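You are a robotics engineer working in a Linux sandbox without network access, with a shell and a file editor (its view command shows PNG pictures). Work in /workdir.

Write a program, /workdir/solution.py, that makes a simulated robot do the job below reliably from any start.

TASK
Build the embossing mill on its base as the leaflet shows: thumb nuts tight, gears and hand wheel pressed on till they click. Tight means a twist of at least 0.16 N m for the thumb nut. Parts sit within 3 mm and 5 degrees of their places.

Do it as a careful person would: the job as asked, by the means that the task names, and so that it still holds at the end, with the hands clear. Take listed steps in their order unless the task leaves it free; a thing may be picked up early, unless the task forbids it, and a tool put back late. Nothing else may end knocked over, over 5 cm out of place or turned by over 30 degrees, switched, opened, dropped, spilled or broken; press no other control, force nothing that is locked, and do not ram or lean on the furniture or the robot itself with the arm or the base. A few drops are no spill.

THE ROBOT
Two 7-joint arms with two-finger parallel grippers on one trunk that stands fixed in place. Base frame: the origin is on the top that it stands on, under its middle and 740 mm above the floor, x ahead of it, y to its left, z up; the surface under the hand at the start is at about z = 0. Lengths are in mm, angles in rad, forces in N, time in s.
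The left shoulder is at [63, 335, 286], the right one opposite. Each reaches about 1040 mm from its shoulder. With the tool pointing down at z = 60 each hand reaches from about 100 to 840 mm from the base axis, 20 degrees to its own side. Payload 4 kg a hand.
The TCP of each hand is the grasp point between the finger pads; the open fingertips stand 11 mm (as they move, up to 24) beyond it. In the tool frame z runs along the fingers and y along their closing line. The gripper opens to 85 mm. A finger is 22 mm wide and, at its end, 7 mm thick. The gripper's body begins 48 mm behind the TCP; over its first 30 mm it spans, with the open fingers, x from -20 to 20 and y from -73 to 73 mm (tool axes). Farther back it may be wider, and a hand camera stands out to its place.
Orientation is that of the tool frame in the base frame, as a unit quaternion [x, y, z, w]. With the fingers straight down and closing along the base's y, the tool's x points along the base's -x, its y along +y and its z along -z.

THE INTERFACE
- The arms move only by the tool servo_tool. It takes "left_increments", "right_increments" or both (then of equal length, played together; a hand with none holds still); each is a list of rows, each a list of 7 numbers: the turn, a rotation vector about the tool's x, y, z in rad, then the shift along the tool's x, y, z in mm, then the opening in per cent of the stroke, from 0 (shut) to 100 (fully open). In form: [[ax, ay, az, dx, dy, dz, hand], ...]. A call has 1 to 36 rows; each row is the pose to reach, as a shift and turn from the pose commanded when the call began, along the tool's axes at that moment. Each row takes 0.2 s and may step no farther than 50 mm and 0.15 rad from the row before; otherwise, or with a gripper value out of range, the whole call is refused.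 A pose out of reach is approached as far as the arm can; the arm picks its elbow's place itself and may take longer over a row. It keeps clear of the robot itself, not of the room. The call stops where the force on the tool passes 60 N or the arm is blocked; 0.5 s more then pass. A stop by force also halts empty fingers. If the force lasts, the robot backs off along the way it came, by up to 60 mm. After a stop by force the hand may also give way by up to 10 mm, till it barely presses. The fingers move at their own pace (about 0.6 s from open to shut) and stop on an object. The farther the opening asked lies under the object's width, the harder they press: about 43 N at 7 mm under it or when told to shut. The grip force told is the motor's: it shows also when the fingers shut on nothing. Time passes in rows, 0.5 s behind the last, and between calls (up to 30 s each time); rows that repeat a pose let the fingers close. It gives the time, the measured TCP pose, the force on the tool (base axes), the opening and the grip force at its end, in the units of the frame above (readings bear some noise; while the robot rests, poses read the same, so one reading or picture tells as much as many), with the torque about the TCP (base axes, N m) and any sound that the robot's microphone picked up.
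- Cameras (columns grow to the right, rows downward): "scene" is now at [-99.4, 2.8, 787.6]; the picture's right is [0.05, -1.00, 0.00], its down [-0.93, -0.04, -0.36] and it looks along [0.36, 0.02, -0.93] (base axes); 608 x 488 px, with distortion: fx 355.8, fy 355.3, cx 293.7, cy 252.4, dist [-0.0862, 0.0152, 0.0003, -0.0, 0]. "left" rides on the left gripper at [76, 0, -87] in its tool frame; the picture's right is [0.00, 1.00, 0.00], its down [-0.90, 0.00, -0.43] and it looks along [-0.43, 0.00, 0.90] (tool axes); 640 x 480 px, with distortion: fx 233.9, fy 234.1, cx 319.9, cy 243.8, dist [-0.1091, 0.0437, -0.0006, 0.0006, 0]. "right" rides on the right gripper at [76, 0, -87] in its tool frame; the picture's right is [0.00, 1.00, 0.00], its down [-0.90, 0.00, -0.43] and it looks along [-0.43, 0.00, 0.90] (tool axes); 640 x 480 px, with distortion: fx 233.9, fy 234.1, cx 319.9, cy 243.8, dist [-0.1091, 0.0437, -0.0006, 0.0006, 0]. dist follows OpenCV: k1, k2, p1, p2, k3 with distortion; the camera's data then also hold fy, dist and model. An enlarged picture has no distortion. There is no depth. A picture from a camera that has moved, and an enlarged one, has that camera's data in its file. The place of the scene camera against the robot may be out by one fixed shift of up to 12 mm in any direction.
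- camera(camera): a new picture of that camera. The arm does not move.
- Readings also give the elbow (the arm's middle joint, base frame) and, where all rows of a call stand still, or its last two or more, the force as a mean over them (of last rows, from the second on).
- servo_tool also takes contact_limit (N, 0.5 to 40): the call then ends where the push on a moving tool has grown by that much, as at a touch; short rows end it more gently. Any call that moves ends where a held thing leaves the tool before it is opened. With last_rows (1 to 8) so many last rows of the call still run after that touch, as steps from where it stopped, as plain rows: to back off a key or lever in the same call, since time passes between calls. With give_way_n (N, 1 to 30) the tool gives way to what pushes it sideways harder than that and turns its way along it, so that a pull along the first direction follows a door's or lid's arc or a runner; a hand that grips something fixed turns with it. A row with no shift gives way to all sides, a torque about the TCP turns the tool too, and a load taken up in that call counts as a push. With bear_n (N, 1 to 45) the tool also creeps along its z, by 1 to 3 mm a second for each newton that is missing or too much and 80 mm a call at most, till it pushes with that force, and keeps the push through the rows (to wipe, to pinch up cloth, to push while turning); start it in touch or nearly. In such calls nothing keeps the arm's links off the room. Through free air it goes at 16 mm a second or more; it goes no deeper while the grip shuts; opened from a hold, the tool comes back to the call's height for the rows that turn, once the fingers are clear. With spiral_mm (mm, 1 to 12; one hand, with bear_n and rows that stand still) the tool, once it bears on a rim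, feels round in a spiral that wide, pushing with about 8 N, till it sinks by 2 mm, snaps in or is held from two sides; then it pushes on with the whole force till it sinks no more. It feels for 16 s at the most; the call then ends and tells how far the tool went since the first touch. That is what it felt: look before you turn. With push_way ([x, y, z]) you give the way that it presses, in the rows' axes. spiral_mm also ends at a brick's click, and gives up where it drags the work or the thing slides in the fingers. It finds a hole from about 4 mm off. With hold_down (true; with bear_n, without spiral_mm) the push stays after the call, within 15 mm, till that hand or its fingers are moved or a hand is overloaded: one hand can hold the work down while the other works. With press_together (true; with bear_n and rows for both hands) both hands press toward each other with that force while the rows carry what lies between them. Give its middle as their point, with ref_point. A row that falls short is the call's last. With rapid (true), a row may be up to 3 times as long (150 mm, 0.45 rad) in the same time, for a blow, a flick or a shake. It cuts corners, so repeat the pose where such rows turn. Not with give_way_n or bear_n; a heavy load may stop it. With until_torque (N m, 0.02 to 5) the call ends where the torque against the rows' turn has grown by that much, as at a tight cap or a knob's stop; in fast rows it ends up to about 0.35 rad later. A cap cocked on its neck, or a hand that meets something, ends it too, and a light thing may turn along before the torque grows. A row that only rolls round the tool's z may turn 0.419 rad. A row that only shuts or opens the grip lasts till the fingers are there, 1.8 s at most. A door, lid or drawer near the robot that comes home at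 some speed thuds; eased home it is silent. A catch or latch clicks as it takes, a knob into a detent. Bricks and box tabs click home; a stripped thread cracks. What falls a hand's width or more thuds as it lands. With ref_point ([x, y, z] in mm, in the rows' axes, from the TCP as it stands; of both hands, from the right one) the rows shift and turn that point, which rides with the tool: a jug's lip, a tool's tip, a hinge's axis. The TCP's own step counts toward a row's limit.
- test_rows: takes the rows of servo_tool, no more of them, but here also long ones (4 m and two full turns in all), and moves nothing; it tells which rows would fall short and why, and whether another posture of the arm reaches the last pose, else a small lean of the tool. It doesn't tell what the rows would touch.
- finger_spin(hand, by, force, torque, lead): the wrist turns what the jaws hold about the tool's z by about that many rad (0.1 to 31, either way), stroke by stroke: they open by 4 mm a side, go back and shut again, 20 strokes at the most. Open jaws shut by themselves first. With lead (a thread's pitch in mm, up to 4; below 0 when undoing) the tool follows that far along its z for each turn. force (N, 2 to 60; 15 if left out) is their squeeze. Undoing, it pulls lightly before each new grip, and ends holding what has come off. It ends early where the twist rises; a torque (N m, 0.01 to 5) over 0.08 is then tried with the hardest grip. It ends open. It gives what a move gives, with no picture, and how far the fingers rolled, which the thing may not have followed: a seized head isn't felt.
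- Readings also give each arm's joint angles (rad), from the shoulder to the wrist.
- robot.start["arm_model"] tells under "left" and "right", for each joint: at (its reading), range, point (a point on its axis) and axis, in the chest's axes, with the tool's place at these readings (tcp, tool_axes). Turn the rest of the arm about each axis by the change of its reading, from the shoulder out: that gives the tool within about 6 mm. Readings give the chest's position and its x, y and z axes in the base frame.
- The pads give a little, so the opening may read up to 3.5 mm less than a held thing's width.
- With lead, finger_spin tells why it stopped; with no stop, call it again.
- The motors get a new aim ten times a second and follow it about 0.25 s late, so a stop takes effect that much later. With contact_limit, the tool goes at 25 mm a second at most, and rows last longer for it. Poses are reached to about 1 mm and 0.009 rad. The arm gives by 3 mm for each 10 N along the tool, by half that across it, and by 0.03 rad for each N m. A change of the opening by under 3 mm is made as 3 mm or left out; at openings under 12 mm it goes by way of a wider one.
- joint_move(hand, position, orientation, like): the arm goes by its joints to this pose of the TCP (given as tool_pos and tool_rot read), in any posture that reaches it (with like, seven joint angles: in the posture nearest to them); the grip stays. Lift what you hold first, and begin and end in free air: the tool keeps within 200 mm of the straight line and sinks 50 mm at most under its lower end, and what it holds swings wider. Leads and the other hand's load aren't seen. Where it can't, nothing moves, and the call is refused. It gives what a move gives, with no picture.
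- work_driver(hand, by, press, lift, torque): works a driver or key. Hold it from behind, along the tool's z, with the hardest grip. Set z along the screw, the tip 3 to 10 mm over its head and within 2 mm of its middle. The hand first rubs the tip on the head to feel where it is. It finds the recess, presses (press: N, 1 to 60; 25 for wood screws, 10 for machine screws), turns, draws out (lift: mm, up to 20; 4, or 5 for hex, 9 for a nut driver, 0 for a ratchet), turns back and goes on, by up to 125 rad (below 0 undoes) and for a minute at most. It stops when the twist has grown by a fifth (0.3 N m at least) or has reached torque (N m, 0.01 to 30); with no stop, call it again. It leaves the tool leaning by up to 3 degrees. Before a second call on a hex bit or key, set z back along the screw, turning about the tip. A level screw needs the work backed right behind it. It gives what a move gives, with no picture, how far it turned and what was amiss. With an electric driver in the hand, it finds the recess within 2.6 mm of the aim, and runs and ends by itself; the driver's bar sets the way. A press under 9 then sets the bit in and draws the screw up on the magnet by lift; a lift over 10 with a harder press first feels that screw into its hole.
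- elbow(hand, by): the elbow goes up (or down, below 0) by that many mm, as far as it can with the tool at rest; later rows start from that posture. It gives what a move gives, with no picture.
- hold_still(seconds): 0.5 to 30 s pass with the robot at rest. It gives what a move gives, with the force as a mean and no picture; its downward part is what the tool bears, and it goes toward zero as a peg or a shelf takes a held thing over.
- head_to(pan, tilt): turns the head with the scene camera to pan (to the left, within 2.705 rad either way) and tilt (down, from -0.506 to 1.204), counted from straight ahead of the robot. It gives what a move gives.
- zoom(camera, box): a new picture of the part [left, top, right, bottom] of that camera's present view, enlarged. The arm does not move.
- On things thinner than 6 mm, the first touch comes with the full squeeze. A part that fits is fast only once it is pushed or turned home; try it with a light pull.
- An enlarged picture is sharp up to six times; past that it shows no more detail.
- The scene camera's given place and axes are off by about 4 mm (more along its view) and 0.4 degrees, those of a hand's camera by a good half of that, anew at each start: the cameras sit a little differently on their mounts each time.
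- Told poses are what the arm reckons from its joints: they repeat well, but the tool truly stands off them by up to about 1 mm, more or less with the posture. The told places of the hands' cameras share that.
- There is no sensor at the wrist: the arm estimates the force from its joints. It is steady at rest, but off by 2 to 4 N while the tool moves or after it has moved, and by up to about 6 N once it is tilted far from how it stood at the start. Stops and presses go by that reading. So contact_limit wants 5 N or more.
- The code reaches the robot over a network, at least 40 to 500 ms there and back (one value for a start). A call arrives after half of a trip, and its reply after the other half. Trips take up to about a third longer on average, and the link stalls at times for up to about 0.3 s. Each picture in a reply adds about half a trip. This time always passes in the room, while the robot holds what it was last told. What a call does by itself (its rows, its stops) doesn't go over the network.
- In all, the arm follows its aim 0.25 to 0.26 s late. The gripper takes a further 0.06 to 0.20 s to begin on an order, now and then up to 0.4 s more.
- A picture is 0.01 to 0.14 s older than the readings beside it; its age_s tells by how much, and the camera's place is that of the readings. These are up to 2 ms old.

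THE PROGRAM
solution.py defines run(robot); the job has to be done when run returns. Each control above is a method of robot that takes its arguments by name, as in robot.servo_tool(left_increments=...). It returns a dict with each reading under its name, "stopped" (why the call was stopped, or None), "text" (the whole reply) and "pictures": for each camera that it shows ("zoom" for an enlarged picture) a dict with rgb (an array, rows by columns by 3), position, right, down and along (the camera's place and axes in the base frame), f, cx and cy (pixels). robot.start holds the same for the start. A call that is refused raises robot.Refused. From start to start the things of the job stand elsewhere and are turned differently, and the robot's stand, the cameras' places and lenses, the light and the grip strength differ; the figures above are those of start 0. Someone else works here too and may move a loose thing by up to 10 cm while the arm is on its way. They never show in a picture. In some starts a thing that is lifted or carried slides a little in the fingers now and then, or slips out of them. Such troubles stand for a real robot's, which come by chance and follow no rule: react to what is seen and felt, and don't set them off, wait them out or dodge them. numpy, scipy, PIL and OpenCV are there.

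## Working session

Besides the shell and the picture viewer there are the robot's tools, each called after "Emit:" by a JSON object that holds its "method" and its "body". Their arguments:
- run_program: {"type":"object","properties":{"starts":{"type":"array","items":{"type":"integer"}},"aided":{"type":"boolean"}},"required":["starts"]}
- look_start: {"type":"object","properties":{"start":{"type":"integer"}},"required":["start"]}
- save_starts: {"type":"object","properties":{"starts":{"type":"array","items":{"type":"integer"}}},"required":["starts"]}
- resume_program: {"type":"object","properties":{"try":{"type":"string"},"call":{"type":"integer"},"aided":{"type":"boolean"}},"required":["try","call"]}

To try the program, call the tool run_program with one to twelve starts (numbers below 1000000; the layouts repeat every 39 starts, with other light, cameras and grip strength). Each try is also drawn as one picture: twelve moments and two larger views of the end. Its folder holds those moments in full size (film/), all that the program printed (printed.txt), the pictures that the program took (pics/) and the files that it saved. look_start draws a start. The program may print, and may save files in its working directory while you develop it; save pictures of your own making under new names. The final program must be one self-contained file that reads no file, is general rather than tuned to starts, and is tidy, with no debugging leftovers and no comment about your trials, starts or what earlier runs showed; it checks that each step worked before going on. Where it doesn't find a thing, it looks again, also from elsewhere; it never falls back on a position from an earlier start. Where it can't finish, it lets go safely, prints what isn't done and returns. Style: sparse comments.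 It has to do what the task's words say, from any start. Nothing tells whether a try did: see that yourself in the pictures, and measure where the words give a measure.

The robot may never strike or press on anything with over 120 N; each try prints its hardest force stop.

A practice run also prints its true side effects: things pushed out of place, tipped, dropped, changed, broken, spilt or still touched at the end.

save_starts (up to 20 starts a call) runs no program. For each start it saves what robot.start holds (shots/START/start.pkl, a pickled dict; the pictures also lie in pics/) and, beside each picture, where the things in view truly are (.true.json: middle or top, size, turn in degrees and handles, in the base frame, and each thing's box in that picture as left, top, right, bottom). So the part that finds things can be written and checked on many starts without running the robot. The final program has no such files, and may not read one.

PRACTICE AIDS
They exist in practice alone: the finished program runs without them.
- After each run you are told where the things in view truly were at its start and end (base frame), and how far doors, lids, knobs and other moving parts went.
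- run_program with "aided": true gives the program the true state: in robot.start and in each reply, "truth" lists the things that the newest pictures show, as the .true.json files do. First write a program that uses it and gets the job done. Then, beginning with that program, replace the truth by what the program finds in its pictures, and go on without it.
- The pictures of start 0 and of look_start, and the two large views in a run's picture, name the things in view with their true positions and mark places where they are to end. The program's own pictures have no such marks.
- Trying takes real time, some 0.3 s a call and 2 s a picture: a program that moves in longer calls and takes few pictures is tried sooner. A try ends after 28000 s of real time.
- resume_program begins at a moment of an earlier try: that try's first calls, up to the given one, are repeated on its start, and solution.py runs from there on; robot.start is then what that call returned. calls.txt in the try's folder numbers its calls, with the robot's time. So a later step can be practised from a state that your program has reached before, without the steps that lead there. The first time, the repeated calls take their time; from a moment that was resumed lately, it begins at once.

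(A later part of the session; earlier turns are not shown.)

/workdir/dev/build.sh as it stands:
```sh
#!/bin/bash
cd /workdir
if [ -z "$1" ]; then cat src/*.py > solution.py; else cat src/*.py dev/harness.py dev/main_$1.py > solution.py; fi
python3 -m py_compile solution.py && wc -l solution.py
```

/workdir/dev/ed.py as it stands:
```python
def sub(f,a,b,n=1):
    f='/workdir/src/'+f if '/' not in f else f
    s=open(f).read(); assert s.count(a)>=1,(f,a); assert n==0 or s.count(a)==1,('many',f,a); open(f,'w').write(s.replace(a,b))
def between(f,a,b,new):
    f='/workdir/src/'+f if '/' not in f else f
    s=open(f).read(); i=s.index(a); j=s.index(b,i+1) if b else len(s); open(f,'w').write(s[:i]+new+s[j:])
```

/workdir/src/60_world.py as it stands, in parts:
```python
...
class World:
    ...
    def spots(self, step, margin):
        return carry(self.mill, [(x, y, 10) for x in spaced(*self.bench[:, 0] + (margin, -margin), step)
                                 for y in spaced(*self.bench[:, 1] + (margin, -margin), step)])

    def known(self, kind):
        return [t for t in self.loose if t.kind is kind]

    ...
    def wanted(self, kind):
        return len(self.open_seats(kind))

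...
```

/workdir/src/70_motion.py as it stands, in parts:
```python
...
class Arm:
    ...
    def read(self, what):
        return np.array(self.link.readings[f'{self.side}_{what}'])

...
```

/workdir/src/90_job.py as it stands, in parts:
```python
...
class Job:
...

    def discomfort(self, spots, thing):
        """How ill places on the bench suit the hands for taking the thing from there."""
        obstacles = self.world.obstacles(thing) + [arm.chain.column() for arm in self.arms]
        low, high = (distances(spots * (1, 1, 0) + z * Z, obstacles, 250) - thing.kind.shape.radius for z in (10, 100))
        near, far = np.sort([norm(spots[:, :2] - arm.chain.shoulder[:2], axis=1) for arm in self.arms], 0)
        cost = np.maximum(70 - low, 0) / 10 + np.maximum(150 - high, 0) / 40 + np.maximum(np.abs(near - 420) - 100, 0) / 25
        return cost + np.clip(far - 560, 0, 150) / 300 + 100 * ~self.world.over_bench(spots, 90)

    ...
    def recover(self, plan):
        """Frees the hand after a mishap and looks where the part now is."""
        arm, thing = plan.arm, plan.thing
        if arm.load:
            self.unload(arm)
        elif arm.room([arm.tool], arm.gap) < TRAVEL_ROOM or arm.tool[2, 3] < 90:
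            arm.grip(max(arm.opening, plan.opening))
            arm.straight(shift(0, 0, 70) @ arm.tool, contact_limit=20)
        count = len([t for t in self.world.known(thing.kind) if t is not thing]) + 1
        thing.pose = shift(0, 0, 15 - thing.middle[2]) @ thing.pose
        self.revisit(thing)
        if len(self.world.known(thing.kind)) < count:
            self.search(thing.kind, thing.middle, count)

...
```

```bash
cd /workdir && cat dev/hook.py && python3 - <<'E'
exec(open('dev/ed.py').read())
f='src/90_job.py'
sub(f,'''    def discomfort(self, spots, thing):
        """How ill places on the bench suit the hands for taking the thing from there."""''','''    def discomfort(self, spots, thing):
        """How ill places on the bench suit the hand that holds the thing, or else either hand."""
        arms = [arm for arm in self.arms if arm.load is thing] or self.arms''')
sub(f,'''        near, far = np.sort([norm(spots[:, :2] - arm.chain.shoulder[:2], axis=1) for arm in self.arms], 0)''','''        near, far = np.sort([norm(spots[:, :2] - arm.chain.shoulder[:2], axis=1) for arm in arms], 0)[[0, -1]]''')
sub(f,'''        count = len([t for t in self.world.known(thing.kind) if t is not thing]) + 1''','''        count = min(sum(t is not thing for t in self.world.known(thing.kind)) + 1, self.world.wanted(thing.kind))''')
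E
cat dev/dry.py
```

```text
# practice only: lets go of the part at a random point of some carries, to exercise the recovery
_proceed = Arm.proceed; _play = Arm.play; _RNG = np.random.default_rng(int(time.time() * 1000) % 2**31 + os.getpid())
def _proceed2(arm, poses, after):
    cfg = _CMD.get('cfg', {})
    if arm.load is not None and len(poses) > 3 and _CMD['drops'] < 1 and _CMD['step'] in cfg.get('dropsteps', range(21)) and _RNG.random() < cfg.get('drop', 0):
        _CMD['drops'] += 1
        k = 1 + int(_RNG.random() ** cfg.get('early', 1.5) * (len(poses) - 3))
        if not _proceed(arm, poses[:k], poses[k:] + after): return False
        steps = [inv(arm.tool) @ T for T in poses[k:k + 2]]
        rows = [np.r_[rotvec(T), T[:3, 3], min(arm.gap + 14, 85) / 0.85] for T in steps]
        arm.link('servo_tool', **{f'{arm.side}_increments': rows + rows[-1:] * 2})
        log('PRINT', f'DROP {k}/{len(poses)}', carry(inv(arm.world.mill) @ arm.tool @ arm.held, arm.load.kind.shape.mid).round())
        return _play(arm, [], contact_limit=40)
    r = _proceed(arm, poses, after)
    if not r: log('PRINT', 'REPLAN', round(float(arm.chain.clearance(arm.q, arm.obstacles()))))
    return r
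Arm.proceed = _proceed2
def _play2(arm, poses, *a, **o):
    poses = list(poses); q = arm.chain.follow(arm.q, poses)[0, -1] if len(poses) > 1 else None
    r = _play(arm, poses, *a, **o)
    if q is not None and r:
        off = norm(np.subtract(*arm.chain.fk(np.nan_to_num([q, arm.q]))[1][:, 3])); c = float(arm.chain.clearance(arm.q, arm.obstacles(), 0))
        if off > 25 or c < 5: log('PRINT' if c < 5 else '', 'ELBOW', f'off {off:.0f} in {len(poses)} rows, clear {c:.0f}', arm.q)
    return r
Arm.play = _play2
# kinematic dry run of the whole job on a layout
exec(open('/workdir/dev/feas.py').read().split("if __name__")[0])
import io, random
VERB='-v' in sys.argv
if not VERB: _LOG=io.StringIO()
_pp=print
def print(*a,**k):
    if 'trying' in str(a[0]) and 'file' not in k: NOTES.append(str(a[0]).split(';')[0][4:])
    else: _pp(*a,**k)
NOTES=[]
class Fake:
    class Refused(Exception): pass
    def __init__(s,job): s.job=job; s.rows=0; s.notes=[]; s.width=None
    def out(s,arm,q,gap=None,stopped=None):
        T=arm.chain.fk(q)[0][0]; r={f'{arm.side}_joint angles':q.tolist(),f'{arm.side}_tool_pos':T[:3,3].round(2).tolist(),f'{arm.side}_tool_rot':Rotation.from_matrix(T[:3,:3]).as_quat().tolist(),'stopped':stopped,'text':'','time_s':s.rows*0.2}
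        if gap is not None: r[f'{arm.side}_finger_gap']=round(gap,1)
        return r
    def servo_tool(s,left_increments=None,right_increments=None,**o):
        arm=s.job.arms[left_increments is None]; rows=np.array(left_increments or right_increments); q=arm.q[None]; T0=arm.tool; stopped=None; track=[]
        for r in rows:
            G=T0@frame(Rotation.from_rotvec(r[:3]).as_matrix(),r[3:6]); A=arm.chain.fk(q)[0][0]
            for t in (0.5,1):
                q,miss=arm.chain.reach(q,between(A,G,t))
            if (q>arm.chain.hi).any() or (q<arm.chain.lo).any() or miss[0]>3: stopped='limit'; q=np.clip(q,arm.chain.lo,arm.chain.hi); s.notes.append('LIMIT'); break
            track.append(q[0]); s.rows+=1
        s.rows+=3
        if track:
            c=arm.chain.clearance(np.array(track),arm.obstacles()).min()
            if c<3: s.notes.append(f'link{c:.0f}')
        gap=rows[-1,6]*0.85
        if s.width and gap<s.width-3 and (arm.load is not None or len(rows)==1): gap=s.width
        return s.out(arm,q[0],gap,stopped)
    def joint_move(s,hand,position,orientation,like):
        arm=s.job.arms[hand=='right']; s.notes.append('JM'); return s.out(arm,np.array(like))
    def finger_spin(s,hand,**k):
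        arm=s.job.arms[hand=='right']; return s.out(arm,arm.q,38,'twist')
    def elbow(s,hand,by):
        arm=s.job.arms[hand=='right']; q=arm.q[None]; T=arm.tool; s.rows+=8; s.notes.append('e')
        for _ in range(60):
            _,P,A=arm.chain.fk(q); J=np.c_[np.cross(A[0],T[:3,3]-P[0])/300,A[0]].T; n=np.linalg.svd(J)[2][-1]*0.04
            c=[arm.chain.reach(q+k*n,T)[0] for k in (1,-1)]; z=[arm.chain.fk(x)[1][0,3,2] for x in c]; k=int(np.argmax(z))
            if z[k]<P[0,3,2]+0.05 or arm.chain.margin(c[k])[0]<0: break
            q=c[k]
        return s.out(arm,q[0])
Arm.look=lambda *a,**k:None
LOST=[]
_fo=World.forget
def _fo2(w,t):
    if t in w.things: LOST.append(t)
    _fo(w,t)
World.forget=_fo2
def _insp(self,arm,place,radius=120,stray=None):
    w=self.world; old=[t for t in w.loose+LOST if norm((t.middle-place)[:2])<radius]; self.fresh=[copy.copy(t) for t in old]
    LOST[:]=[t for t in LOST if t not in old]; w.things=[t for t in w.things if t not in old]+self.fresh
    for t in self.fresh: t.score=1.5; t.pose=shift(0,0,(t.kind.rests[t.kind.rest_of(t.pose)]@np.r_[t.kind.shape.mid,1])[2]-t.middle[2])@t.pose
    return self.fresh
Arm.look_round=lambda *a:[]
def _srch(self,kind,last,count=1):
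    for a in self.arms: a.park()
    self.world.things+=LOST; LOST.clear(); NOTES.append('search')
Job.search=_srch
def FINDPUSH(s):
    p=next(s.pushes(),None)
    if p is None: NOTES.append("NOPUSH")
    elif angle(p[2],s.arm.tool)>0.05: NOTES.append("otherpush"); s.arm.travel(p[1],[p[2]],p[0])
Fitting.home=lambda s:True; Fitting.seen_within=lambda s,h:True; Clicking.home=lambda s:(FINDPUSH(s),True)[1]
Job.inspect=_insp; Arm.sight_load=lambda s:0.8; Fitting.sight_seat=lambda s:None; Fitting.offset=lambda s:(0.8,np.eye(4))
exec(open('/workdir/dev/dry_patch.py').read())
_ch=Job.choose
def _ch2(self,*a):
    r=_ch(self,*a); self.link.robot.width=r[0] and r[0].grasp and r[0].grasp.width; self.lastplan=r; return r
Job.choose=_ch2
def dry(s,prep=None):
    N0=_N[0]; LOST.clear(); job=fake(s); w=job.world; f=job.link.robot=Fake(job); out=[]; T0=time.time()
    for t in w.things: t.score=1.3
    for a in job.arms: a.parked=False
    try:
        for arm in reversed(job.arms): job.use(arm); n=len(list(job.circle(arm,0))); out.append(f'c{n}')
        job.arms[0].park()
    except Trouble as e: out.append(f'**prep {e}**')
    out+=f.notes; f.notes=[]
    if prep: prep(job)
    t0=time.time(); job.set_down=lambda p:(out.append('EARLY '+p.thing.kind.name),Job.set_down(job,p)); job.make_way(); out.append(f'way{time.time()-t0:.0f}s')
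    for kind,seats in STEPS:
        for _ in seats:
            t0=time.time(); r0=f.rows; n=[0]; sd=job.set_down
            def sd2(p): n[0]+=1; Job.set_down(job,p)
            job.set_down=sd2
            try:
                job.fit(kind,w.open_seats(kind)); p=job.lastplan[0]; tilt=np.degrees(np.arccos(np.clip(-(p.seat@p.twin@p.grasp.pose)[2,2],-1,1)))
                out.append(f'{kind.name.split()[0][:4]}:{p.arm.side[0]}'+(f't{tilt:.0f}' if tilt>1 else '')+(f'r{p.release:.0f}' if p.release else '')+'+'*n[0])
            except (Trouble,Hopeless) as e:
                w.things+=LOST; LOST.clear(); th=[t for t in w.loose if t.kind is kind][0]; out.append(f'**{kind.name}{"(made)"*hasattr(th,"made")} {th.middle[:2].round()} {e}**')
                if VERB: traceback.print_exc()
                th.seat=w.open_seats(kind)[0]; th.pose=w.mill@th.seat
                for a in job.arms: a.load=None
            f.notes+=NOTES; NOTES.clear()
            if f.notes: out[-1]+='['+','.join(f.notes)+']'; f.notes=[]
            if time.time()-t0>8: out[-1]+=f'({time.time()-t0:.0f}s)'
    print(s,f'{time.time()-T0:.0f}s {f.rows*0.2:.0f}sim {_N[0]-N0}calls',' '.join(out),flush=True)
if __name__=='__main__':
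    for s in [int(a) for a in sys.argv[1:] if a[0]!='-']: dry(s)
```

```bash
cd /workdir && echo "dict(drop=0.06, cap=600, tcap=2500, total=6600)" > dev/cfg.txt && dev/build.sh steps && cp -r src bak/src_046
```

```text
2530 solution.py
```

Emit:
{"method": "run_program", "body": {"starts": [247,248,249,250,251,254,255,256,257,258,260,285]}}

```text
start 247: the program ran to its end; ended at 2182 s after 684 calls; force stops 0; side effects: none; picture: runs/046_start247/film.png
truly, at the start (base frame, mm): side cheek middle [216.0, -84.0, 20.0], turned -142.0 degrees; side cheek middle [221.0, 227.0, 20.0], turned -9.0 degrees; white bearing middle [366.0, 529.0, 20.0], turned -92.0 degrees; white bearing middle [130.0, 113.0, 20.0], turned -38.0 degrees; black bearing middle [301.0, 211.0, 9.0], turned 141.0 degrees; black bearing middle [106.0, 421.0, 9.0], turned -127.0 degrees; pressure pad middle [550.0, 418.0, 4.0], turned 116.0 degrees; pressure pad middle [213.0, 482.0, 4.0], turned 167.0 degrees; feed table middle [426.0, 236.0, 28.0], turned -101.0 degrees; feed table middle [358.0, 436.0, 28.0], turned 21.0 degrees; plain roller middle [383.0, 53.0, 22.0], turned -175.0 degrees; patterned roller middle [455.0, 62.0, 22.0], turned -177.0 degrees; top bridge middle [406.0, -229.0, 16.0], turned -90.0 degrees; thumb nut middle [268.0, -283.0, 9.0], turned -93.0 degrees; thumb nut middle [273.0, -448.0, 9.0], turned -68.0 degrees; thumb nut middle [322.0, -320.0, 9.0], turned -5.0 degrees
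truly, at the end (base frame, mm): side cheek middle [248.0, 131.0, 34.0], turned -90.0 degrees; side cheek middle [248.0, -10.0, 34.0], turned -90.0 degrees; white bearing middle [247.0, 131.0, 74.0], turned -90.0 degrees; white bearing middle [247.0, -10.0, 74.0], turned -90.0 degrees; black bearing middle [247.0, -10.0, 103.0], turned 90.0 degrees; black bearing middle [247.0, 131.0, 103.0], turned 90.0 degrees; pressure pad middle [249.0, 130.0, 115.0], turned 90.0 degrees; pressure pad middle [247.0, -10.0, 115.0], turned 90.0 degrees; feed table middle [298.0, 59.0, 42.0], turned -90.0 degrees; feed table middle [198.0, 60.0, 42.0], turned -90.0 degrees; plain roller middle [248.0, 47.0, 54.0], turned -1.0 degrees; patterned roller middle [248.0, 56.0, 93.0], turned -179.0 degrees; top bridge middle [247.0, 60.0, 135.0], turned -90.0 degrees; thumb nut middle [218.0, 130.0, 137.0], turned -89.0 degrees; thumb nut middle [278.0, -10.0, 137.0], turned -68.0 degrees; thumb nut middle [218.0, -10.0, 137.0], turned 1.0 degrees
DONE 1798981795.343271 1798985553.2458282

start 248: the program ran to its end; ended at 2008 s after 635 calls; force stops 0; side effects: none; picture: runs/046_start248/film.png
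truly, at the start (base frame, mm): side cheek middle [183.0, 54.0, 20.0], turned -147.0 degrees; side cheek middle [120.0, 141.0, 20.0], turned -174.0 degrees; white bearing middle [303.0, 339.0, 20.0], turned 6.0 degrees; white bearing middle [389.0, 446.0, 20.0], turned -147.0 degrees; black bearing middle [294.0, 470.0, 9.0], turned 161.0 degrees; black bearing middle [166.0, 334.0, 9.0], turned 40.0 degrees; pressure pad middle [617.0, 405.0, 4.0], turned -132.0 degrees; pressure pad middle [508.0, 438.0, 4.0], turned 12.0 degrees; feed table middle [452.0, 280.0, 28.0], turned -54.0 degrees; feed table middle [282.0, 624.0, 28.0], turned 74.0 degrees; plain roller middle [418.0, 91.0, 22.0], turned -176.0 degrees; patterned roller middle [490.0, 99.0, 22.0], turned -178.0 degrees; top bridge middle [473.0, -146.0, 16.0], turned 82.0 degrees; thumb nut middle [271.0, -65.0, 9.0], turned 44.0 degrees; thumb nut middle [253.0, -259.0, 9.0], turned -128.0 degrees; thumb nut middle [345.0, -270.0, 9.0], turned -87.0 degrees
truly, at the end (base frame, mm): side cheek middle [298.0, 181.0, 34.0], turned -90.0 degrees; side cheek middle [297.0, 40.0, 34.0], turned -90.0 degrees; white bearing middle [298.0, 181.0, 74.0], turned 90.0 degrees; white bearing middle [297.0, 40.0, 74.0], turned -90.0 degrees; black bearing middle [297.0, 40.0, 103.0], turned 90.0 degrees; black bearing middle [298.0, 181.0, 103.0], turned 90.0 degrees; pressure pad middle [297.0, 40.0, 115.0], turned -90.0 degrees; pressure pad middle [298.0, 181.0, 115.0], turned 90.0 degrees; feed table middle [348.0, 110.0, 42.0], turned -90.0 degrees; feed table middle [248.0, 110.0, 42.0], turned 90.0 degrees; plain roller middle [298.0, 97.0, 54.0], turned 180.0 degrees; patterned roller middle [298.0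, 106.0, 93.0], turned -180.0 degrees; top bridge middle [297.0, 110.0, 135.0], turned 90.0 degrees; thumb nut middle [328.0, 180.0, 137.0], turned 44.0 degrees; thumb nut middle [268.0, 180.0, 137.0], turned -128.0 degrees; thumb nut middle [328.0, 40.0, 137.0], turned -87.0 degrees
DONE 1798981802.1596372 1798985153.7597885

start 249: the program ran to its end; ended at 1992 s after 651 calls; force stops 0; side effects: none; picture: runs/046_start249/film.png
truly, at the start (base frame, mm): side cheek middle [130.0, -38.0, 20.0], turned 15.0 degrees; side cheek middle [221.0, -2.0, 20.0], turned 14.0 degrees; white bearing middle [151.0, 112.0, 20.0], turned -76.0 degrees; white bearing middle [340.0, 78.0, 20.0], turned -103.0 degrees; black bearing middle [312.0, -16.0, 9.0], turned -167.0 degrees; black bearing middle [149.0, 206.0, 9.0], turned -49.0 degrees; pressure pad middle [512.0, 310.0, 4.0], turned 100.0 degrees; pressure pad middle [372.0, 227.0, 4.0], turned 55.0 degrees; feed table middle [443.0, -20.0, 28.0], turned -86.0 degrees; feed table middle [535.0, 147.0, 28.0], turned -20.0 degrees; plain roller middle [426.0, -207.0, 22.0], turned -174.0 degrees; patterned roller middle [498.0, -196.0, 22.0], turned -175.0 degrees; top bridge middle [513.0, -561.0, 16.0], turned 152.0 degrees; thumb nut middle [316.0, -516.0, 9.0], turned -58.0 degrees; thumb nut middle [137.0, -230.0, 9.0], turned 108.0 degrees; thumb nut middle [186.0, -271.0, 9.0], turned 76.0 degrees
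truly, at the end (base frame, mm): side cheek middle [298.0, -260.0, 34.0], turned 90.0 degrees; side cheek middle [298.0, -119.0, 34.0], turned -90.0 degrees; white bearing middle [298.0, -260.0, 74.0], turned -90.0 degrees; white bearing middle [298.0, -119.0, 74.0], turned -90.0 degrees; black bearing middle [298.0, -119.0, 103.0], turned 90.0 degrees; black bearing middle [298.0, -260.0, 103.0], turned -90.0 degrees; pressure pad middle [298.0, -259.0, 115.0], turned 90.0 degrees; pressure pad middle [299.0, -119.0, 115.0], turned 90.0 degrees; feed table middle [348.0, -190.0, 42.0], turned -90.0 degrees; feed table middle [248.0, -190.0, 42.0], turned -90.0 degrees; plain roller middle [298.0, -203.0, 54.0], turned -179.0 degrees; patterned roller middle [298.0, -194.0, 93.0], turned -179.0 degrees; top bridge middle [298.0, -190.0, 135.0], turned 90.0 degrees; thumb nut middle [328.0, -120.0, 137.0], turned -58.0 degrees; thumb nut middle [268.0, -260.0, 137.0], turned 62.0 degrees; thumb nut middle [328.0, -260.0, 137.0], turned 75.0 degrees
DONE 1798981786.6353736 1798984971.6867433

start 250: the program ran to its end; ended at 2338 s after 844 calls; force stops 0; side effects: none; picture: runs/046_start250/film.png
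truly, at the start (base frame, mm): side cheek middle [413.0, 41.0, 20.0], turned 86.0 degrees; side cheek middle [147.0, -77.0, 20.0], turned -109.0 degrees; white bearing middle [109.0, 114.0, 20.0], turned -116.0 degrees; white bearing middle [159.0, 362.0, 20.0], turned -173.0 degrees; black bearing middle [406.0, 102.0, 9.0], turned -96.0 degrees; black bearing middle [391.0, 227.0, 9.0], turned 60.0 degrees; pressure pad middle [265.0, 85.0, 4.0], turned -112.0 degrees; pressure pad middle [330.0, 320.0, 4.0], turned 115.0 degrees; feed table middle [506.0, 68.0, 28.0], turned -90.0 degrees; feed table middle [524.0, 241.0, 28.0], turned 88.0 degrees; plain roller middle [431.0, -105.0, 22.0], turned 179.0 degrees; patterned roller middle [504.0, -104.0, 22.0], turned 177.0 degrees; top bridge middle [392.0, -402.0, 16.0], turned 80.0 degrees; thumb nut middle [248.0, -447.0, 9.0], turned 157.0 degrees; thumb nut middle [268.0, -201.0, 9.0], turned 96.0 degrees; thumb nut middle [555.0, -412.0, 9.0], turned -113.0 degrees
truly, at the end (base frame, mm): side cheek middle [298.0, -19.0, 34.0], turned 90.0 degrees; side cheek middle [298.0, -160.0, 34.0], turned 90.0 degrees; white bearing middle [298.0, -19.0, 74.0], turned -90.0 degrees; white bearing middle [298.0, -159.0, 74.0], turned -90.0 degrees; black bearing middle [298.0, -159.0, 103.0], turned -90.0 degrees; black bearing middle [298.0, -19.0, 103.0], turned 90.0 degrees; pressure pad middle [298.0, -20.0, 115.0], turned -90.0 degrees; pressure pad middle [299.0, -160.0, 115.0], turned 90.0 degrees; feed table middle [248.0, -89.0, 42.0], turned 90.0 degrees; feed table middle [348.0, -90.0, 42.0], turned 90.0 degrees; plain roller middle [298.0, -103.0, 54.0], turned -179.0 degrees; patterned roller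 middle [298.0, -94.0, 93.0], turned -180.0 degrees; top bridge middle [298.0, -90.0, 135.0], turned 90.0 degrees; thumb nut middle [268.0, -160.0, 137.0], turned 157.0 degrees; thumb nut middle [328.0, -160.0, 137.0], turned -45.0 degrees; thumb nut middle [268.0, -20.0, 137.0], turned -108.0 degrees
DONE 1798981783.5164862 1798985856.6681733

start 251: the program ran to its end; ended at 1844 s after 609 calls; force stops 0; side effects: none; picture: runs/046_start251/film.png
truly, at the start (base frame, mm): side cheek middle [197.0, -59.0, 20.0], turned 6.0 degrees; side cheek middle [149.0, 90.0, 20.0], turned -100.0 degrees; white bearing middle [188.0, 453.0, 20.0], turned 83.0 degrees; white bearing middle [412.0, 471.0, 20.0], turned 25.0 degrees; black bearing middle [315.0, 201.0, 9.0], turned 28.0 degrees; black bearing middle [385.0, 168.0, 9.0], turned -2.0 degrees; pressure pad middle [292.0, 342.0, 4.0], turned -51.0 degrees; pressure pad middle [238.0, 182.0, 4.0], turned 166.0 degrees; feed table middle [553.0, 436.0, 28.0], turned 24.0 degrees; feed table middle [408.0, 352.0, 28.0], turned 6.0 degrees; plain roller middle [432.0, 1.0, 22.0], turned -173.0 degrees; patterned roller middle [504.0, 13.0, 22.0], turned -174.0 degrees; top bridge middle [527.0, -367.0, 16.0], turned 40.0 degrees; thumb nut middle [198.0, -161.0, 9.0], turned 80.0 degrees; thumb nut middle [380.0, -264.0, 9.0], turned -35.0 degrees; thumb nut middle [307.0, -155.0, 9.0], turned -67.0 degrees
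truly, at the end (base frame, mm): side cheek middle [297.0, 81.0, 34.0], turned 90.0 degrees; side cheek middle [298.0, -60.0, 34.0], turned -90.0 degrees; white bearing middle [298.0, -60.0, 74.0], turned 90.0 degrees; white bearing middle [297.0, 81.0, 74.0], turned 90.0 degrees; black bearing middle [298.0, -59.0, 103.0], turned 90.0 degrees; black bearing middle [298.0, 81.0, 103.0], turned 90.0 degrees; pressure pad middle [299.0, -59.0, 115.0], turned -90.0 degrees; pressure pad middle [297.0, 81.0, 115.0], turned 90.0 degrees; feed table middle [348.0, 11.0, 42.0], turned 90.0 degrees; feed table middle [249.0, 10.0, 42.0], turned -90.0 degrees; plain roller middle [298.0, -3.0, 54.0], turned 0.0 degrees; patterned roller middle [298.0, 6.0, 93.0], turned -179.0 degrees; top bridge middle [298.0, 10.0, 135.0], turned 90.0 degrees; thumb nut middle [268.0, -60.0, 137.0], turned 79.0 degrees; thumb nut middle [328.0, 80.0, 137.0], turned -28.0 degrees; thumb nut middle [268.0, 80.0, 137.0], turned -59.0 degrees
DONE 1798981772.3312292 1798984974.8561628

start 254: the program ran to its end; ended at 2154 s after 763 calls; force stops 0; side effects: none; picture: runs/046_start254/film.png
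truly, at the start (base frame, mm): side cheek middle [156.0, 107.0, 20.0], turned 23.0 degrees; side cheek middle [100.0, 455.0, 20.0], turned 10.0 degrees; white bearing middle [367.0, 561.0, 20.0], turned 23.0 degrees; white bearing middle [326.0, 435.0, 20.0], turned 33.0 degrees; black bearing middle [216.0, 247.0, 9.0], turned -64.0 degrees; black bearing middle [329.0, 331.0, 9.0], turned 155.0 degrees; pressure pad middle [134.0, 217.0, 4.0], turned 2.0 degrees; feed table middle [440.0, 269.0, 28.0], turned -90.0 degrees; feed table middle [600.0, 450.0, 28.0], turned -145.0 degrees; plain roller middle [415.0, 83.0, 22.0], turned 179.0 degrees; patterned roller middle [487.0, 85.0, 22.0], turned 178.0 degrees; top bridge middle [456.0, -233.0, 16.0], turned -6.0 degrees; thumb nut middle [192.0, -259.0, 9.0], turned -97.0 degrees; thumb nut middle [239.0, -146.0, 9.0], turned -101.0 degrees; thumb nut middle [398.0, -70.0, 9.0], turned 22.0 degrees; thumb nut middle [195.0, -214.0, 9.0], turned -98.0 degrees
truly, at the end (base frame, mm): side cheek middle [298.0, 40.0, 34.0], turned 90.0 degrees; side cheek middle [298.0, 181.0, 34.0], turned -90.0 degrees; white bearing middle [298.0, 181.0, 74.0], turned -90.0 degrees; white bearing middle [298.0, 40.0, 74.0], turned 90.0 degrees; black bearing middle [298.0, 181.0, 103.0], turned -90.0 degrees; black bearing middle [298.0, 40.0, 103.0], turned 90.0 degrees; pressure pad middle [298.0, 40.0, 115.0], turned 90.0 degrees; feed table middle [348.0, 111.0, 42.0], turned -90.0 degrees; feed table middle [248.0, 110.0, 42.0], turned -90.0 degrees; plain roller middle [298.0, 97.0, 54.0], turned -61.0 degrees; patterned roller middle [298.0, 106.0, 93.0], turned -179.0 degrees; top bridge middle [299.0, 111.0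, 135.0], turned 90.0 degrees; thumb nut middle [268.0, 40.0, 137.0], turned -90.0 degrees; thumb nut middle [268.0, 180.0, 137.0], turned -102.0 degrees; thumb nut middle [328.0, 180.0, 137.0], turned -148.0 degrees; thumb nut middle [328.0, 40.0, 137.0], turned -148.0 degrees
DONE 1798981798.746987 1798985221.7783532

start 255: the program ran to its end; ended at 1879 s after 613 calls; force stops 0; side effects: none; picture: runs/046_start255/film.png
truly, at the start (base frame, mm): side cheek middle [138.0, 94.0, 20.0], turned 58.0 degrees; side cheek middle [147.0, -254.0, 20.0], turned -165.0 degrees; white bearing middle [92.0, -126.0, 20.0], turned 18.0 degrees; white bearing middle [287.0, 98.0, 20.0], turned -64.0 degrees; black bearing middle [259.0, 11.0, 9.0], turned -164.0 degrees; black bearing middle [402.0, 110.0, 9.0], turned 96.0 degrees; pressure pad middle [204.0, 264.0, 4.0], turned 151.0 degrees; pressure pad middle [330.0, 196.0, 4.0], turned -33.0 degrees; feed table middle [457.0, 3.0, 28.0], turned -120.0 degrees; feed table middle [519.0, 145.0, 28.0], turned 85.0 degrees; plain roller middle [420.0, -201.0, 22.0], turned 174.0 degrees; patterned roller middle [492.0, -206.0, 22.0], turned 172.0 degrees; top bridge middle [536.0, -494.0, 16.0], turned 178.0 degrees; thumb nut middle [214.0, -321.0, 9.0], turned 4.0 degrees; thumb nut middle [319.0, -357.0, 9.0], turned -20.0 degrees; thumb nut middle [280.0, -560.0, 9.0], turned -103.0 degrees
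truly, at the end (base frame, mm): side cheek middle [298.0, -119.0, 34.0], turned 90.0 degrees; side cheek middle [298.0, -260.0, 34.0], turned 90.0 degrees; white bearing middle [299.0, -259.0, 74.0], turned 90.0 degrees; white bearing middle [298.0, -119.0, 74.0], turned -90.0 degrees; black bearing middle [298.0, -119.0, 103.0], turned -90.0 degrees; black bearing middle [299.0, -259.0, 103.0], turned 90.0 degrees; pressure pad middle [299.0, -119.0, 115.0], turned 90.0 degrees; pressure pad middle [299.0, -259.0, 115.0], turned -90.0 degrees; feed table middle [248.0, -190.0, 42.0], turned -90.0 degrees; feed table middle [348.0, -190.0, 42.0], turned 89.0 degrees; plain roller middle [298.0, -203.0, 54.0], turned -180.0 degrees; patterned roller middle [299.0, -194.0, 93.0], turned -179.0 degrees; top bridge middle [299.0, -190.0, 135.0], turned 90.0 degrees; thumb nut middle [268.0, -260.0, 137.0], turned 5.0 degrees; thumb nut middle [328.0, -260.0, 137.0], turned -18.0 degrees; thumb nut middle [328.0, -120.0, 137.0], turned -105.0 degrees
DONE 1798981786.0607214 1798984973.653796

start 256: the program ran to its end; ended at 2093 s after 724 calls; force stops 0; side effects: none; picture: runs/046_start256/film.png
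truly, at the start (base frame, mm): side cheek middle [199.0, 455.0, 20.0], turned 17.0 degrees; side cheek middle [364.0, 377.0, 20.0], turned 14.0 degrees; white bearing middle [372.0, 499.0, 20.0], turned -32.0 degrees; white bearing middle [202.0, 244.0, 20.0], turned -62.0 degrees; black bearing middle [363.0, 245.0, 9.0], turned -49.0 degrees; black bearing middle [225.0, 313.0, 9.0], turned -99.0 degrees; pressure pad middle [263.0, 456.0, 4.0], turned -7.0 degrees; pressure pad middle [618.0, 388.0, 4.0], turned 1.0 degrees; feed table middle [503.0, 310.0, 28.0], turned -90.0 degrees; feed table middle [487.0, 514.0, 28.0], turned 153.0 degrees; plain roller middle [415.0, -17.0, 22.0], turned -176.0 degrees; patterned roller middle [487.0, -9.0, 22.0], turned -177.0 degrees; top bridge middle [566.0, -194.0, 16.0], turned 7.0 degrees; thumb nut middle [259.0, -108.0, 9.0], turned -13.0 degrees; thumb nut middle [435.0, -377.0, 9.0], turned -63.0 degrees; thumb nut middle [349.0, -348.0, 9.0], turned -177.0 degrees
truly, at the end (base frame, mm): side cheek middle [298.0, 181.0, 34.0], turned -90.0 degrees; side cheek middle [298.0, 40.0, 34.0], turned 90.0 degrees; white bearing middle [298.0, 40.0, 74.0], turned -90.0 degrees; white bearing middle [298.0, 181.0, 74.0], turned -90.0 degrees; black bearing middle [298.0, 40.0, 103.0], turned -90.0 degrees; black bearing middle [298.0, 181.0, 103.0], turned -90.0 degrees; pressure pad middle [297.0, 180.0, 115.0], turned -90.0 degrees; pressure pad middle [298.0, 41.0, 115.0], turned 90.0 degrees; feed table middle [248.0, 110.0, 42.0], turned -90.0 degrees; feed table middle [348.0, 111.0, 42.0], turned 90.0 degrees; plain roller middle [298.0, 97.0, 54.0], turned -179.0 degrees; patterned roller middle [298.0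, 106.0, 93.0], turned -179.0 degrees; top bridge middle [298.0, 110.0, 135.0], turned 90.0 degrees; thumb nut middle [328.0, 180.0, 137.0], turned -13.0 degrees; thumb nut middle [328.0, 40.0, 137.0], turned -59.0 degrees; thumb nut middle [268.0, 180.0, 137.0], turned -177.0 degrees
DONE 1798981786.858305 1798985164.0840113

start 257: the program ran to its end; ended at 3387 s after 1033 calls; force stops 0; side effects: none; picture: runs/046_start257/film.png
truly, at the start (base frame, mm): side cheek middle [361.0, 135.0, 20.0], turned 118.0 degrees; side cheek middle [442.0, 177.0, 20.0], turned -169.0 degrees; white bearing middle [534.0, 333.0, 20.0], turned -86.0 degrees; white bearing middle [231.0, 417.0, 20.0], turned 14.0 degrees; black bearing middle [92.0, 96.0, 9.0], turned 20.0 degrees; black bearing middle [273.0, 264.0, 9.0], turned 92.0 degrees; pressure pad middle [203.0, 183.0, 4.0], turned -175.0 degrees; pressure pad middle [324.0, 361.0, 4.0], turned 7.0 degrees; feed table middle [503.0, 210.0, 28.0], turned -90.0 degrees; feed table middle [525.0, 429.0, 28.0], turned -29.0 degrees; plain roller middle [437.0, -4.0, 22.0], turned -175.0 degrees; patterned roller middle [509.0, 5.0, 22.0], turned -177.0 degrees; top bridge middle [472.0, -252.0, 16.0], turned -88.0 degrees; thumb nut middle [95.0, -34.0, 9.0], turned 91.0 degrees; thumb nut middle [197.0, -285.0, 9.0], turned 100.0 degrees; thumb nut middle [314.0, -199.0, 9.0], turned -153.0 degrees
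truly, at the end (base frame, mm): side cheek middle [299.0, 81.0, 34.0], turned 90.0 degrees; side cheek middle [298.0, -60.0, 34.0], turned -90.0 degrees; white bearing middle [298.0, 81.0, 74.0], turned -90.0 degrees; white bearing middle [298.0, -60.0, 74.0], turned 90.0 degrees; black bearing middle [298.0, 80.0, 103.0], turned 90.0 degrees; black bearing middle [298.0, -60.0, 103.0], turned 90.0 degrees; pressure pad middle [297.0, 81.0, 115.0], turned -90.0 degrees; pressure pad middle [297.0, -60.0, 115.0], turned 90.0 degrees; feed table middle [348.0, 10.0, 42.0], turned -90.0 degrees; feed table middle [248.0, 10.0, 42.0], turned -90.0 degrees; plain roller middle [298.0, -3.0, 54.0], turned 180.0 degrees; patterned roller middle [298.0, 3.0, 93.0], turned -180.0 degrees; top bridge middle [299.0, 11.0, 135.0], turned -90.0 degrees; thumb nut middle [328.0, -60.0, 137.0], turned 94.0 degrees; thumb nut middle [268.0, -60.0, 141.0], turned 71.0 degrees; thumb nut middle [268.0, 80.0, 137.0], turned -151.0 degrees
EXC ): raise RuntimeError('CAP')
                                                                             ^^^^^^^^^^^^^^^^^^^^^^^^^
RuntimeError: CAP
 1798981801.167771 1798987135.1264095

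start 258: the program ran to its end; ended at 2144 s after 715 calls; force stops 0; side effects: none; picture: runs/046_start258/film.png
truly, at the start (base frame, mm): side cheek middle [383.0, 340.0, 20.0], turned -131.0 degrees; side cheek middle [465.0, 415.0, 20.0], turned -88.0 degrees; white bearing middle [137.0, 460.0, 20.0], turned -71.0 degrees; white bearing middle [306.0, 483.0, 20.0], turned 179.0 degrees; black bearing middle [135.0, 50.0, 9.0], turned 127.0 degrees; black bearing middle [243.0, 375.0, 9.0], turned -117.0 degrees; pressure pad middle [620.0, 452.0, 4.0], turned -147.0 degrees; pressure pad middle [152.0, 235.0, 4.0], turned -65.0 degrees; feed table middle [471.0, 267.0, 28.0], turned -91.0 degrees; feed table middle [448.0, 556.0, 28.0], turned -114.0 degrees; plain roller middle [424.0, 94.0, 22.0], turned -174.0 degrees; patterned roller middle [496.0, 104.0, 22.0], turned -175.0 degrees; top bridge middle [450.0, -217.0, 16.0], turned -79.0 degrees; thumb nut middle [336.0, -283.0, 9.0], turned 74.0 degrees; thumb nut middle [387.0, -84.0, 9.0], turned 163.0 degrees; thumb nut middle [297.0, -210.0, 9.0], turned -175.0 degrees
truly, at the end (base frame, mm): side cheek middle [298.0, 40.0, 34.0], turned -90.0 degrees; side cheek middle [298.0, 181.0, 34.0], turned -90.0 degrees; white bearing middle [298.0, 181.0, 74.0], turned 90.0 degrees; white bearing middle [298.0, 40.0, 74.0], turned 90.0 degrees; black bearing middle [298.0, 40.0, 103.0], turned -90.0 degrees; black bearing middle [298.0, 181.0, 103.0], turned -90.0 degrees; pressure pad middle [297.0, 181.0, 115.0], turned -90.0 degrees; pressure pad middle [298.0, 40.0, 115.0], turned -91.0 degrees; feed table middle [348.0, 110.0, 42.0], turned -90.0 degrees;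 feed table middle [248.0, 110.0, 42.0], turned -90.0 degrees; plain roller middle [298.0, 97.0, 54.0], turned -179.0 degrees; patterned roller middle [298.0, 106.0, 93.0], turned -180.0 degrees; top bridge middle [298.0, 110.0, 135.0], turned -89.0 degrees; thumb nut middle [268.0, 180.0, 137.0], turned 75.0 degrees; thumb nut middle [328.0, 180.0, 137.0], turned 164.0 degrees; thumb nut middle [328.0, 40.0, 137.0], turned -175.0 degrees
DONE 1798981771.975412 1798985192.1718562

start 260: the program ran to its end; ended at 2004 s after 611 calls; force stops 0; side effects: none; picture: runs/046_start260/film.png
truly, at the start (base frame, mm): side cheek middle [294.0, 178.0, 20.0], turned 80.0 degrees; side cheek middle [324.0, 441.0, 20.0], turned 15.0 degrees; white bearing middle [257.0, 536.0, 20.0], turned 175.0 degrees; white bearing middle [297.0, 338.0, 20.0], turned -62.0 degrees; black bearing middle [377.0, 412.0, 9.0], turned 178.0 degrees; black bearing middle [172.0, 419.0, 9.0], turned -30.0 degrees; pressure pad middle [156.0, 232.0, 4.0], turned 8.0 degrees; pressure pad middle [589.0, 314.0, 4.0], turned -71.0 degrees; feed table middle [448.0, 264.0, 28.0], turned -87.0 degrees; feed table middle [522.0, 495.0, 28.0], turned -140.0 degrees; plain roller middle [373.0, 50.0, 22.0], turned -178.0 degrees; patterned roller middle [446.0, 55.0, 22.0], turned -179.0 degrees; top bridge middle [291.0, -251.0, 16.0], turned -180.0 degrees; thumb nut middle [483.0, -198.0, 9.0], turned -1.0 degrees; thumb nut middle [350.0, -145.0, 9.0], turned -161.0 degrees; thumb nut middle [320.0, -74.0, 9.0], turned -115.0 degrees
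truly, at the end (base frame, mm): side cheek middle [248.0, 131.0, 34.0], turned 90.0 degrees; side cheek middle [248.0, -10.0, 34.0], turned 91.0 degrees; white bearing middle [248.0, -10.0, 74.0], turned 90.0 degrees; white bearing middle [248.0, 131.0, 74.0], turned -90.0 degrees; black bearing middle [248.0, 131.0, 103.0], turned -90.0 degrees; black bearing middle [248.0, -9.0, 103.0], turned -90.0 degrees; pressure pad middle [247.0, 130.0, 115.0], turned 90.0 degrees; pressure pad middle [248.0, -10.0, 115.0], turned -90.0 degrees; feed table middle [198.0, 60.0, 42.0], turned 90.0 degrees; feed table middle [298.0, 61.0, 42.0], turned -91.0 degrees; plain roller middle [248.0, 47.0, 54.0], turned -180.0 degrees; patterned roller middle [248.0, 56.0, 93.0], turned -179.0 degrees; top bridge middle [248.0, 60.0, 135.0], turned 90.0 degrees; thumb nut middle [278.0, -10.0, 137.0], turned 1.0 degrees; thumb nut middle [218.0, -10.0, 137.0], turned -160.0 degrees; thumb nut middle [278.0, 130.0, 137.0], turned -114.0 degrees
DONE 1798981771.695136 1798985089.1432095

start 285: the program ran to its end; ended at 2112 s after 688 calls; force stops 0; side effects: none; picture: runs/046_start285/film.png
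truly, at the start (base frame, mm): side cheek middle [180.0, 346.0, 20.0], turned -148.0 degrees; side cheek middle [512.0, 523.0, 20.0], turned 15.0 degrees; white bearing middle [379.0, 296.0, 20.0], turned 78.0 degrees; white bearing middle [377.0, 228.0, 20.0], turned -74.0 degrees; black bearing middle [146.0, 88.0, 9.0], turned -48.0 degrees; black bearing middle [134.0, 229.0, 9.0], turned 15.0 degrees; pressure pad middle [72.0, 434.0, 4.0], turned 138.0 degrees; pressure pad middle [207.0, 202.0, 4.0], turned -179.0 degrees; feed table middle [399.0, 406.0, 28.0], turned -120.0 degrees; feed table middle [239.0, 586.0, 28.0], turned 148.0 degrees; plain roller middle [420.0, 50.0, 22.0], turned -175.0 degrees; patterned roller middle [492.0, 59.0, 22.0], turned -177.0 degrees; top bridge middle [459.0, -257.0, 16.0], turned 6.0 degrees; thumb nut middle [312.0, -226.0, 9.0], turned 144.0 degrees; thumb nut middle [328.0, -46.0, 9.0], turned -92.0 degrees; thumb nut middle [379.0, -163.0, 9.0], turned -66.0 degrees
truly, at the end (base frame, mm): side cheek middle [298.0, 181.0, 34.0], turned -90.0 degrees; side cheek middle [298.0, 40.0, 34.0], turned 90.0 degrees; white bearing middle [297.0, 40.0, 74.0], turned 90.0 degrees; white bearing middle [298.0, 181.0, 74.0], turned -90.0 degrees; black bearing middle [297.0, 40.0, 103.0], turned -90.0 degrees; black bearing middle [298.0, 181.0, 103.0], turned -90.0 degrees; pressure pad middle [297.0, 40.0, 115.0], turned 90.0 degrees; pressure pad middle [297.0, 180.0, 115.0], turned -90.0 degrees; feed table middle [347.0, 110.0, 42.0], turned -90.0 degrees; feed table middle [248.0, 110.0, 42.0], turned 90.0 degrees; plain roller middle [298.0, 97.0, 54.0], turned -2.0 degrees; patterned roller middle [298.0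, 106.0, 93.0], turned -179.0 degrees; top bridge middle [298.0, 110.0, 135.0], turned -90.0 degrees; thumb nut middle [268.0, 40.0, 137.0], turned 23.0 degrees; thumb nut middle [268.0, 180.0, 137.0], turned -92.0 degrees; thumb nut middle [328.0, 40.0, 137.0], turned -70.0 degrees
DONE 1798981772.439581 1798985385.0912957
```

```bash
cd /workdir; dev/s 046 300 | grep -vE "@[0-9]+: (sp ?)+$"
```

```text
## 046_start247
  3 side c@99: thud109 [109 DROP 7/13 [ -7. -92. 194.]] [110 left fingers]
  4 side c@147: RELOC sp
  9 black @280: sp OFF297[0.82, 2.48, -1.4, -0.95, 0.45, -0.32]
  10 black@297: [297 SEARCH] SL359(0.71 3,3,8d) SL362(0.71 5,3,10d) sp sp sp sp SL380(0.76 -4,-3,-7d) sp sp sp sp
  16 thumb@484: OFF501[0.84, -0.13, 0.21, 7.03, -0.68, -0.06] [501 SQUARE 8.0]
  17 thumb@514: sp OFF543[0.84, 1.76, 0.2, 7.81, 0.01, 0.85] [543 SQUARE 8.0]
## 046_start248
  2 feed t@63: [63 SEARCH] [110 something is in way of fingers at feed t]
  10 black@277: sp sp OFF303[0.96, -2.41, 0.08, -1.68, -0.09, -0.09]
  17 thumb@426: OFF443[0.88, -0.08, 0.07, 7.53, -0.61, -0.54] [443 SQUARE 8.0]
  19 blue @515: [532 REPLAN 48]
  20 hand @554: thud579 [579 DROP 41/48 [  36. -164.  129.]] [580 hand wheel left fingers] sp
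## 046_start249
  4 side c@95: RELOC
  5 plain @135: OFF153[0.64, 0.13, 0.86, -3.43, 1.34, 0.01]
  7 white @172: sp OFF196[0.85, 2.26, 0.79, -0.39, -0.22, -0.05]
  14 thumb@311: OFF332[0.9, 0.08, 1.81, -0.42, -0.77, 0.29]
  16 thumb@366: OFF390[0.82, -0.31, -0.18, 7.07, 0.43, -0.62] [390 SQUARE 8.0]
  17 thumb@405: [419 DROP 1/7 [-161.  -40.  129.]] [420 left fingers] [447 fingers did not close on thumb nut] OFF499[0.78, 0.97, -0.83, 8.26, 0.69, 0.7] [499 SQUARE 8.0]
## 046_start250
  0 way@55: RELOC
  2 feed t@142: SL150(0.51 -14,-4,1d) SL157(0.53 -21,-9,-23d)
  3 side c@163: [174 left fingers] sp
  4 side c@205: RELOC SL248(0.4 0,-1,0d) RELOC thud293 [293 DROP 12/17 [ 70. -21. 196.]] [294 left fingers] RELOC [317 left arm fell short: None] RELOC sp
  6 white @391: SL408(0.88 0,6,-0d)
  10 black@473: SL483(0.83 0,5,-1d) sp
  13 top b@524: [535 fingers did not close on top bridge] sp
  17 thumb@635: OFF651[0.89, -0.9, 0.62, 6.89, -0.24, -0.23] [651 SQUARE 8.0]
  18 yello@703: [703 SEARCH] RELOC
## 046_start251
  1 feed t@41: SL49(0.77 8,-0,-0d)
  5 plain @125: OFF141[0.52, -0.27, -0.01, 6.52, -2.22, -0.02] sp OFF148[0.64, -0.64, 0.03, -3.19, 0.91, 0.0]
  7 white @165: [165 SEARCH]
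  13 top b@328: sp OFF346[0.72, 2.53, -0.73, -0.87, 0.07, -0.66]
  16 thumb@390: [394 right arm fell short: None] sp OFF410[0.8, 1.08, -0.63, 8.24, -0.18, -0.23] [410 SQUARE 8.0]
  17 thumb@425: sp OFF455[0.82, -0.23, -0.17, 7.23, -0.11, -0.64] [455 SQUARE 8.0]
  17b agai@470: OFF491[0.8, 1.5, 0.17, 2.14, 0.14, 1.25]
## 046_start254
  4 side c@117: [117 SEARCH] SL183(0.78 2,1,6d)
  5 plain @193: RELOC
  14 thumb@409: thud419 [419 DROP 5/9 [ 70.   5. 150.]] [420 left fingers] SL440(0.91 1,-6,0d) OFF449[0.83, -0.95, -0.2, 6.4, -0.1, -0.59] [449 SQUARE 8.0]
  15 thumb@465: OFF482[0.83, -0.85, -0.14, 6.57, -0.29, -0.45] [482 SQUARE 8.0]
  16 thumb@497: thud514 [514 DROP 4/9 [  -5. -191.  144.]] [515 left fingers] sp
  19 blue @642: [655 REPLAN 48] thud659 [659 DROP 14/36 [  80. -352.  226.]] [660 blue gear left fingers]
## 046_start255
  : [35 REPLAN 48]
  11 press@234: thud245 [245 DROP 9/12 [ -0.  71. 178.]] [246 left fingers]
  12 press@281: [294 SHOVE [302.5  -55.22   3.49]] sp
  13 top b@329: thud338 [338 DROP 9/16 [134. -81. 185.]] [339 top bridge left fingers] sp
  16 thumb@408: OFF426[0.88, -0.49, 1.06, 5.96, -0.3, -0.32] [426 SQUARE 8.0]
  17 thumb@441: sp OFF474[0.84, -0.55, 1.21, 7.18, -0.42, -0.31] [474 SQUARE 8.0]
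## 046_start256
  4 side c@98: [98 SEARCH] SL153(0.79 2,1,6d) SL156(0.84 -1,2,-9d) [156 has slid too far in fingers] [181 left fingers] sp
  11 press@329: thud346 [346 DROP 21/42 [195.  37. 186.]] [347 left fingers]
  13 top b@393: [399 fingers did not close on top bridge] sp
  15 thumb@454: OFF472[0.85, -0.32, 0.22, 7.39, -0.7, -0.04] [472 SQUARE 8.0]
  17 thumb@518: [518 SEARCH] sp
  19 blue @638: [652 REPLAN 48]
## 046_start257
  4 side c@98: [104 fingers did not close on side cheek] sp
  13 top b@285: [295 DROP 1/11 [ 174. -264.  129.]] [296 top bridge left fingers] sp
  14 thumb@327: OFF357[0.87, 0.44, 0.5, 6.93, -0.61, 0.04] [357 SQUARE 8.0]
  16 thumb@389: thud398 [398 left fingers] [418 left fingers] OFF446[0.87, -0.3, 0.29, 7.21, -0.29, -0.29] [446 SQUARE 8.0]
  17 thumb@460: [473 left fingers] RELOC [522 DROP 5/32 [ 152. -322.   62.]] [523 left fingers] [535 SEARCH] RELOC OFF596[0.85, -0.79, 0.57, 8.08, 0.62, -0.19] [596 SQUARE 8.0] [613 right arm fell short: None] OFF614[0.9, -0.29, 0.13, 2.81, -0.16, 0.12] [614 SQUARE 8.0] [616 right arm fell short: None
  17b agai@620: [622 right arm fell short: None] OFF623[0.84, -0.98, 1.96, 0.26, -0.44, 0.22] [623 SQUARE 8.0] [625 right arm fell short: None] OFF626[0.84, -0.97, 1.98, 0.26, -0.44, 0.21] [626 SQUARE 8.0] [628 right arm fell short: None] OFF629[0.84, -0.95, 1.89, 0.24, -0.44, 0.22] [629 SQUARE 8.0] [
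  18 yello@664: [666 right arm fell short: None] [668 right arm fell short: None] [670 right arm fell short: None] [672 right arm fell short: None] [674 right arm fell short: None] [676 right arm fell short: None] [678 right arm fell short: None] [680 right arm fell short: None] [682 right arm fell sh
## 046_start258
  7 white @145: [145 SEARCH] [202 DROP 1/12 [-162.  352.  121.]] [203 left fingers] thud224 [224 left fingers] RELOC
  11 press@322: sp OFF339[0.82, -0.83, 0.14, 1.73, -0.12, -0.05]
  12 press@339: sp sp OFF364[0.62, 0.35, 0.21, 2.54, 0.1, 0.67]
  17 thumb@453: OFF470[0.85, 0.05, 0.49, 7.9, -0.36, -0.6] [470 SQUARE 8.0]
  20 hand @585: thud608 [608 DROP 20/51 [ 377. -417.  638.]] [609 hand wheel left fingers] [628 SEARCH] sp [691 REPLAN 48]
## 046_start260
  3 side c@95: [104 REPLAN 48] sp
  10 black@219: [219 SEARCH] [268 fingers did not close on black bearing] sp sp
  12 press@333: [346 SHOVE [590.09 312.18   3.41]] sp
  13 top b@380: OFF398[0.62, 0.48, 0.32, 3.53, 2.63, -0.31] OFF404[0.7, 0.61, 0.21, 3.31, 2.49, 0.56] sp
## 046_start285
  2 feed t@72: [72 SEARCH] SL126(0.67 5,0,-1d)
  4 side c@158: RELOC sp
  5 plain @190: SL198(0.51 -2,-0,-1d) SL201(0.5 0,1,0d)
  7 white @225: [231 fingers did not close on white bearing]
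  8 patter@260: SL268(0.55 2,-6,1d)
  10 black@302: sp OFF332[0.82, 1.24, 1.9, -2.25, -0.56, -0.2]
  14 thumb@391: thud399 [399 left fingers] sp
  15 thumb@434: SL441(0.56 3,-5,-23d) [441 has slid too far in fingers]
  17 thumb@494: [502 left fingers] OFF529[0.83, -0.3, -0.66, 7.59, 0.35, -0.11] [529 SQUARE 8.0]
```

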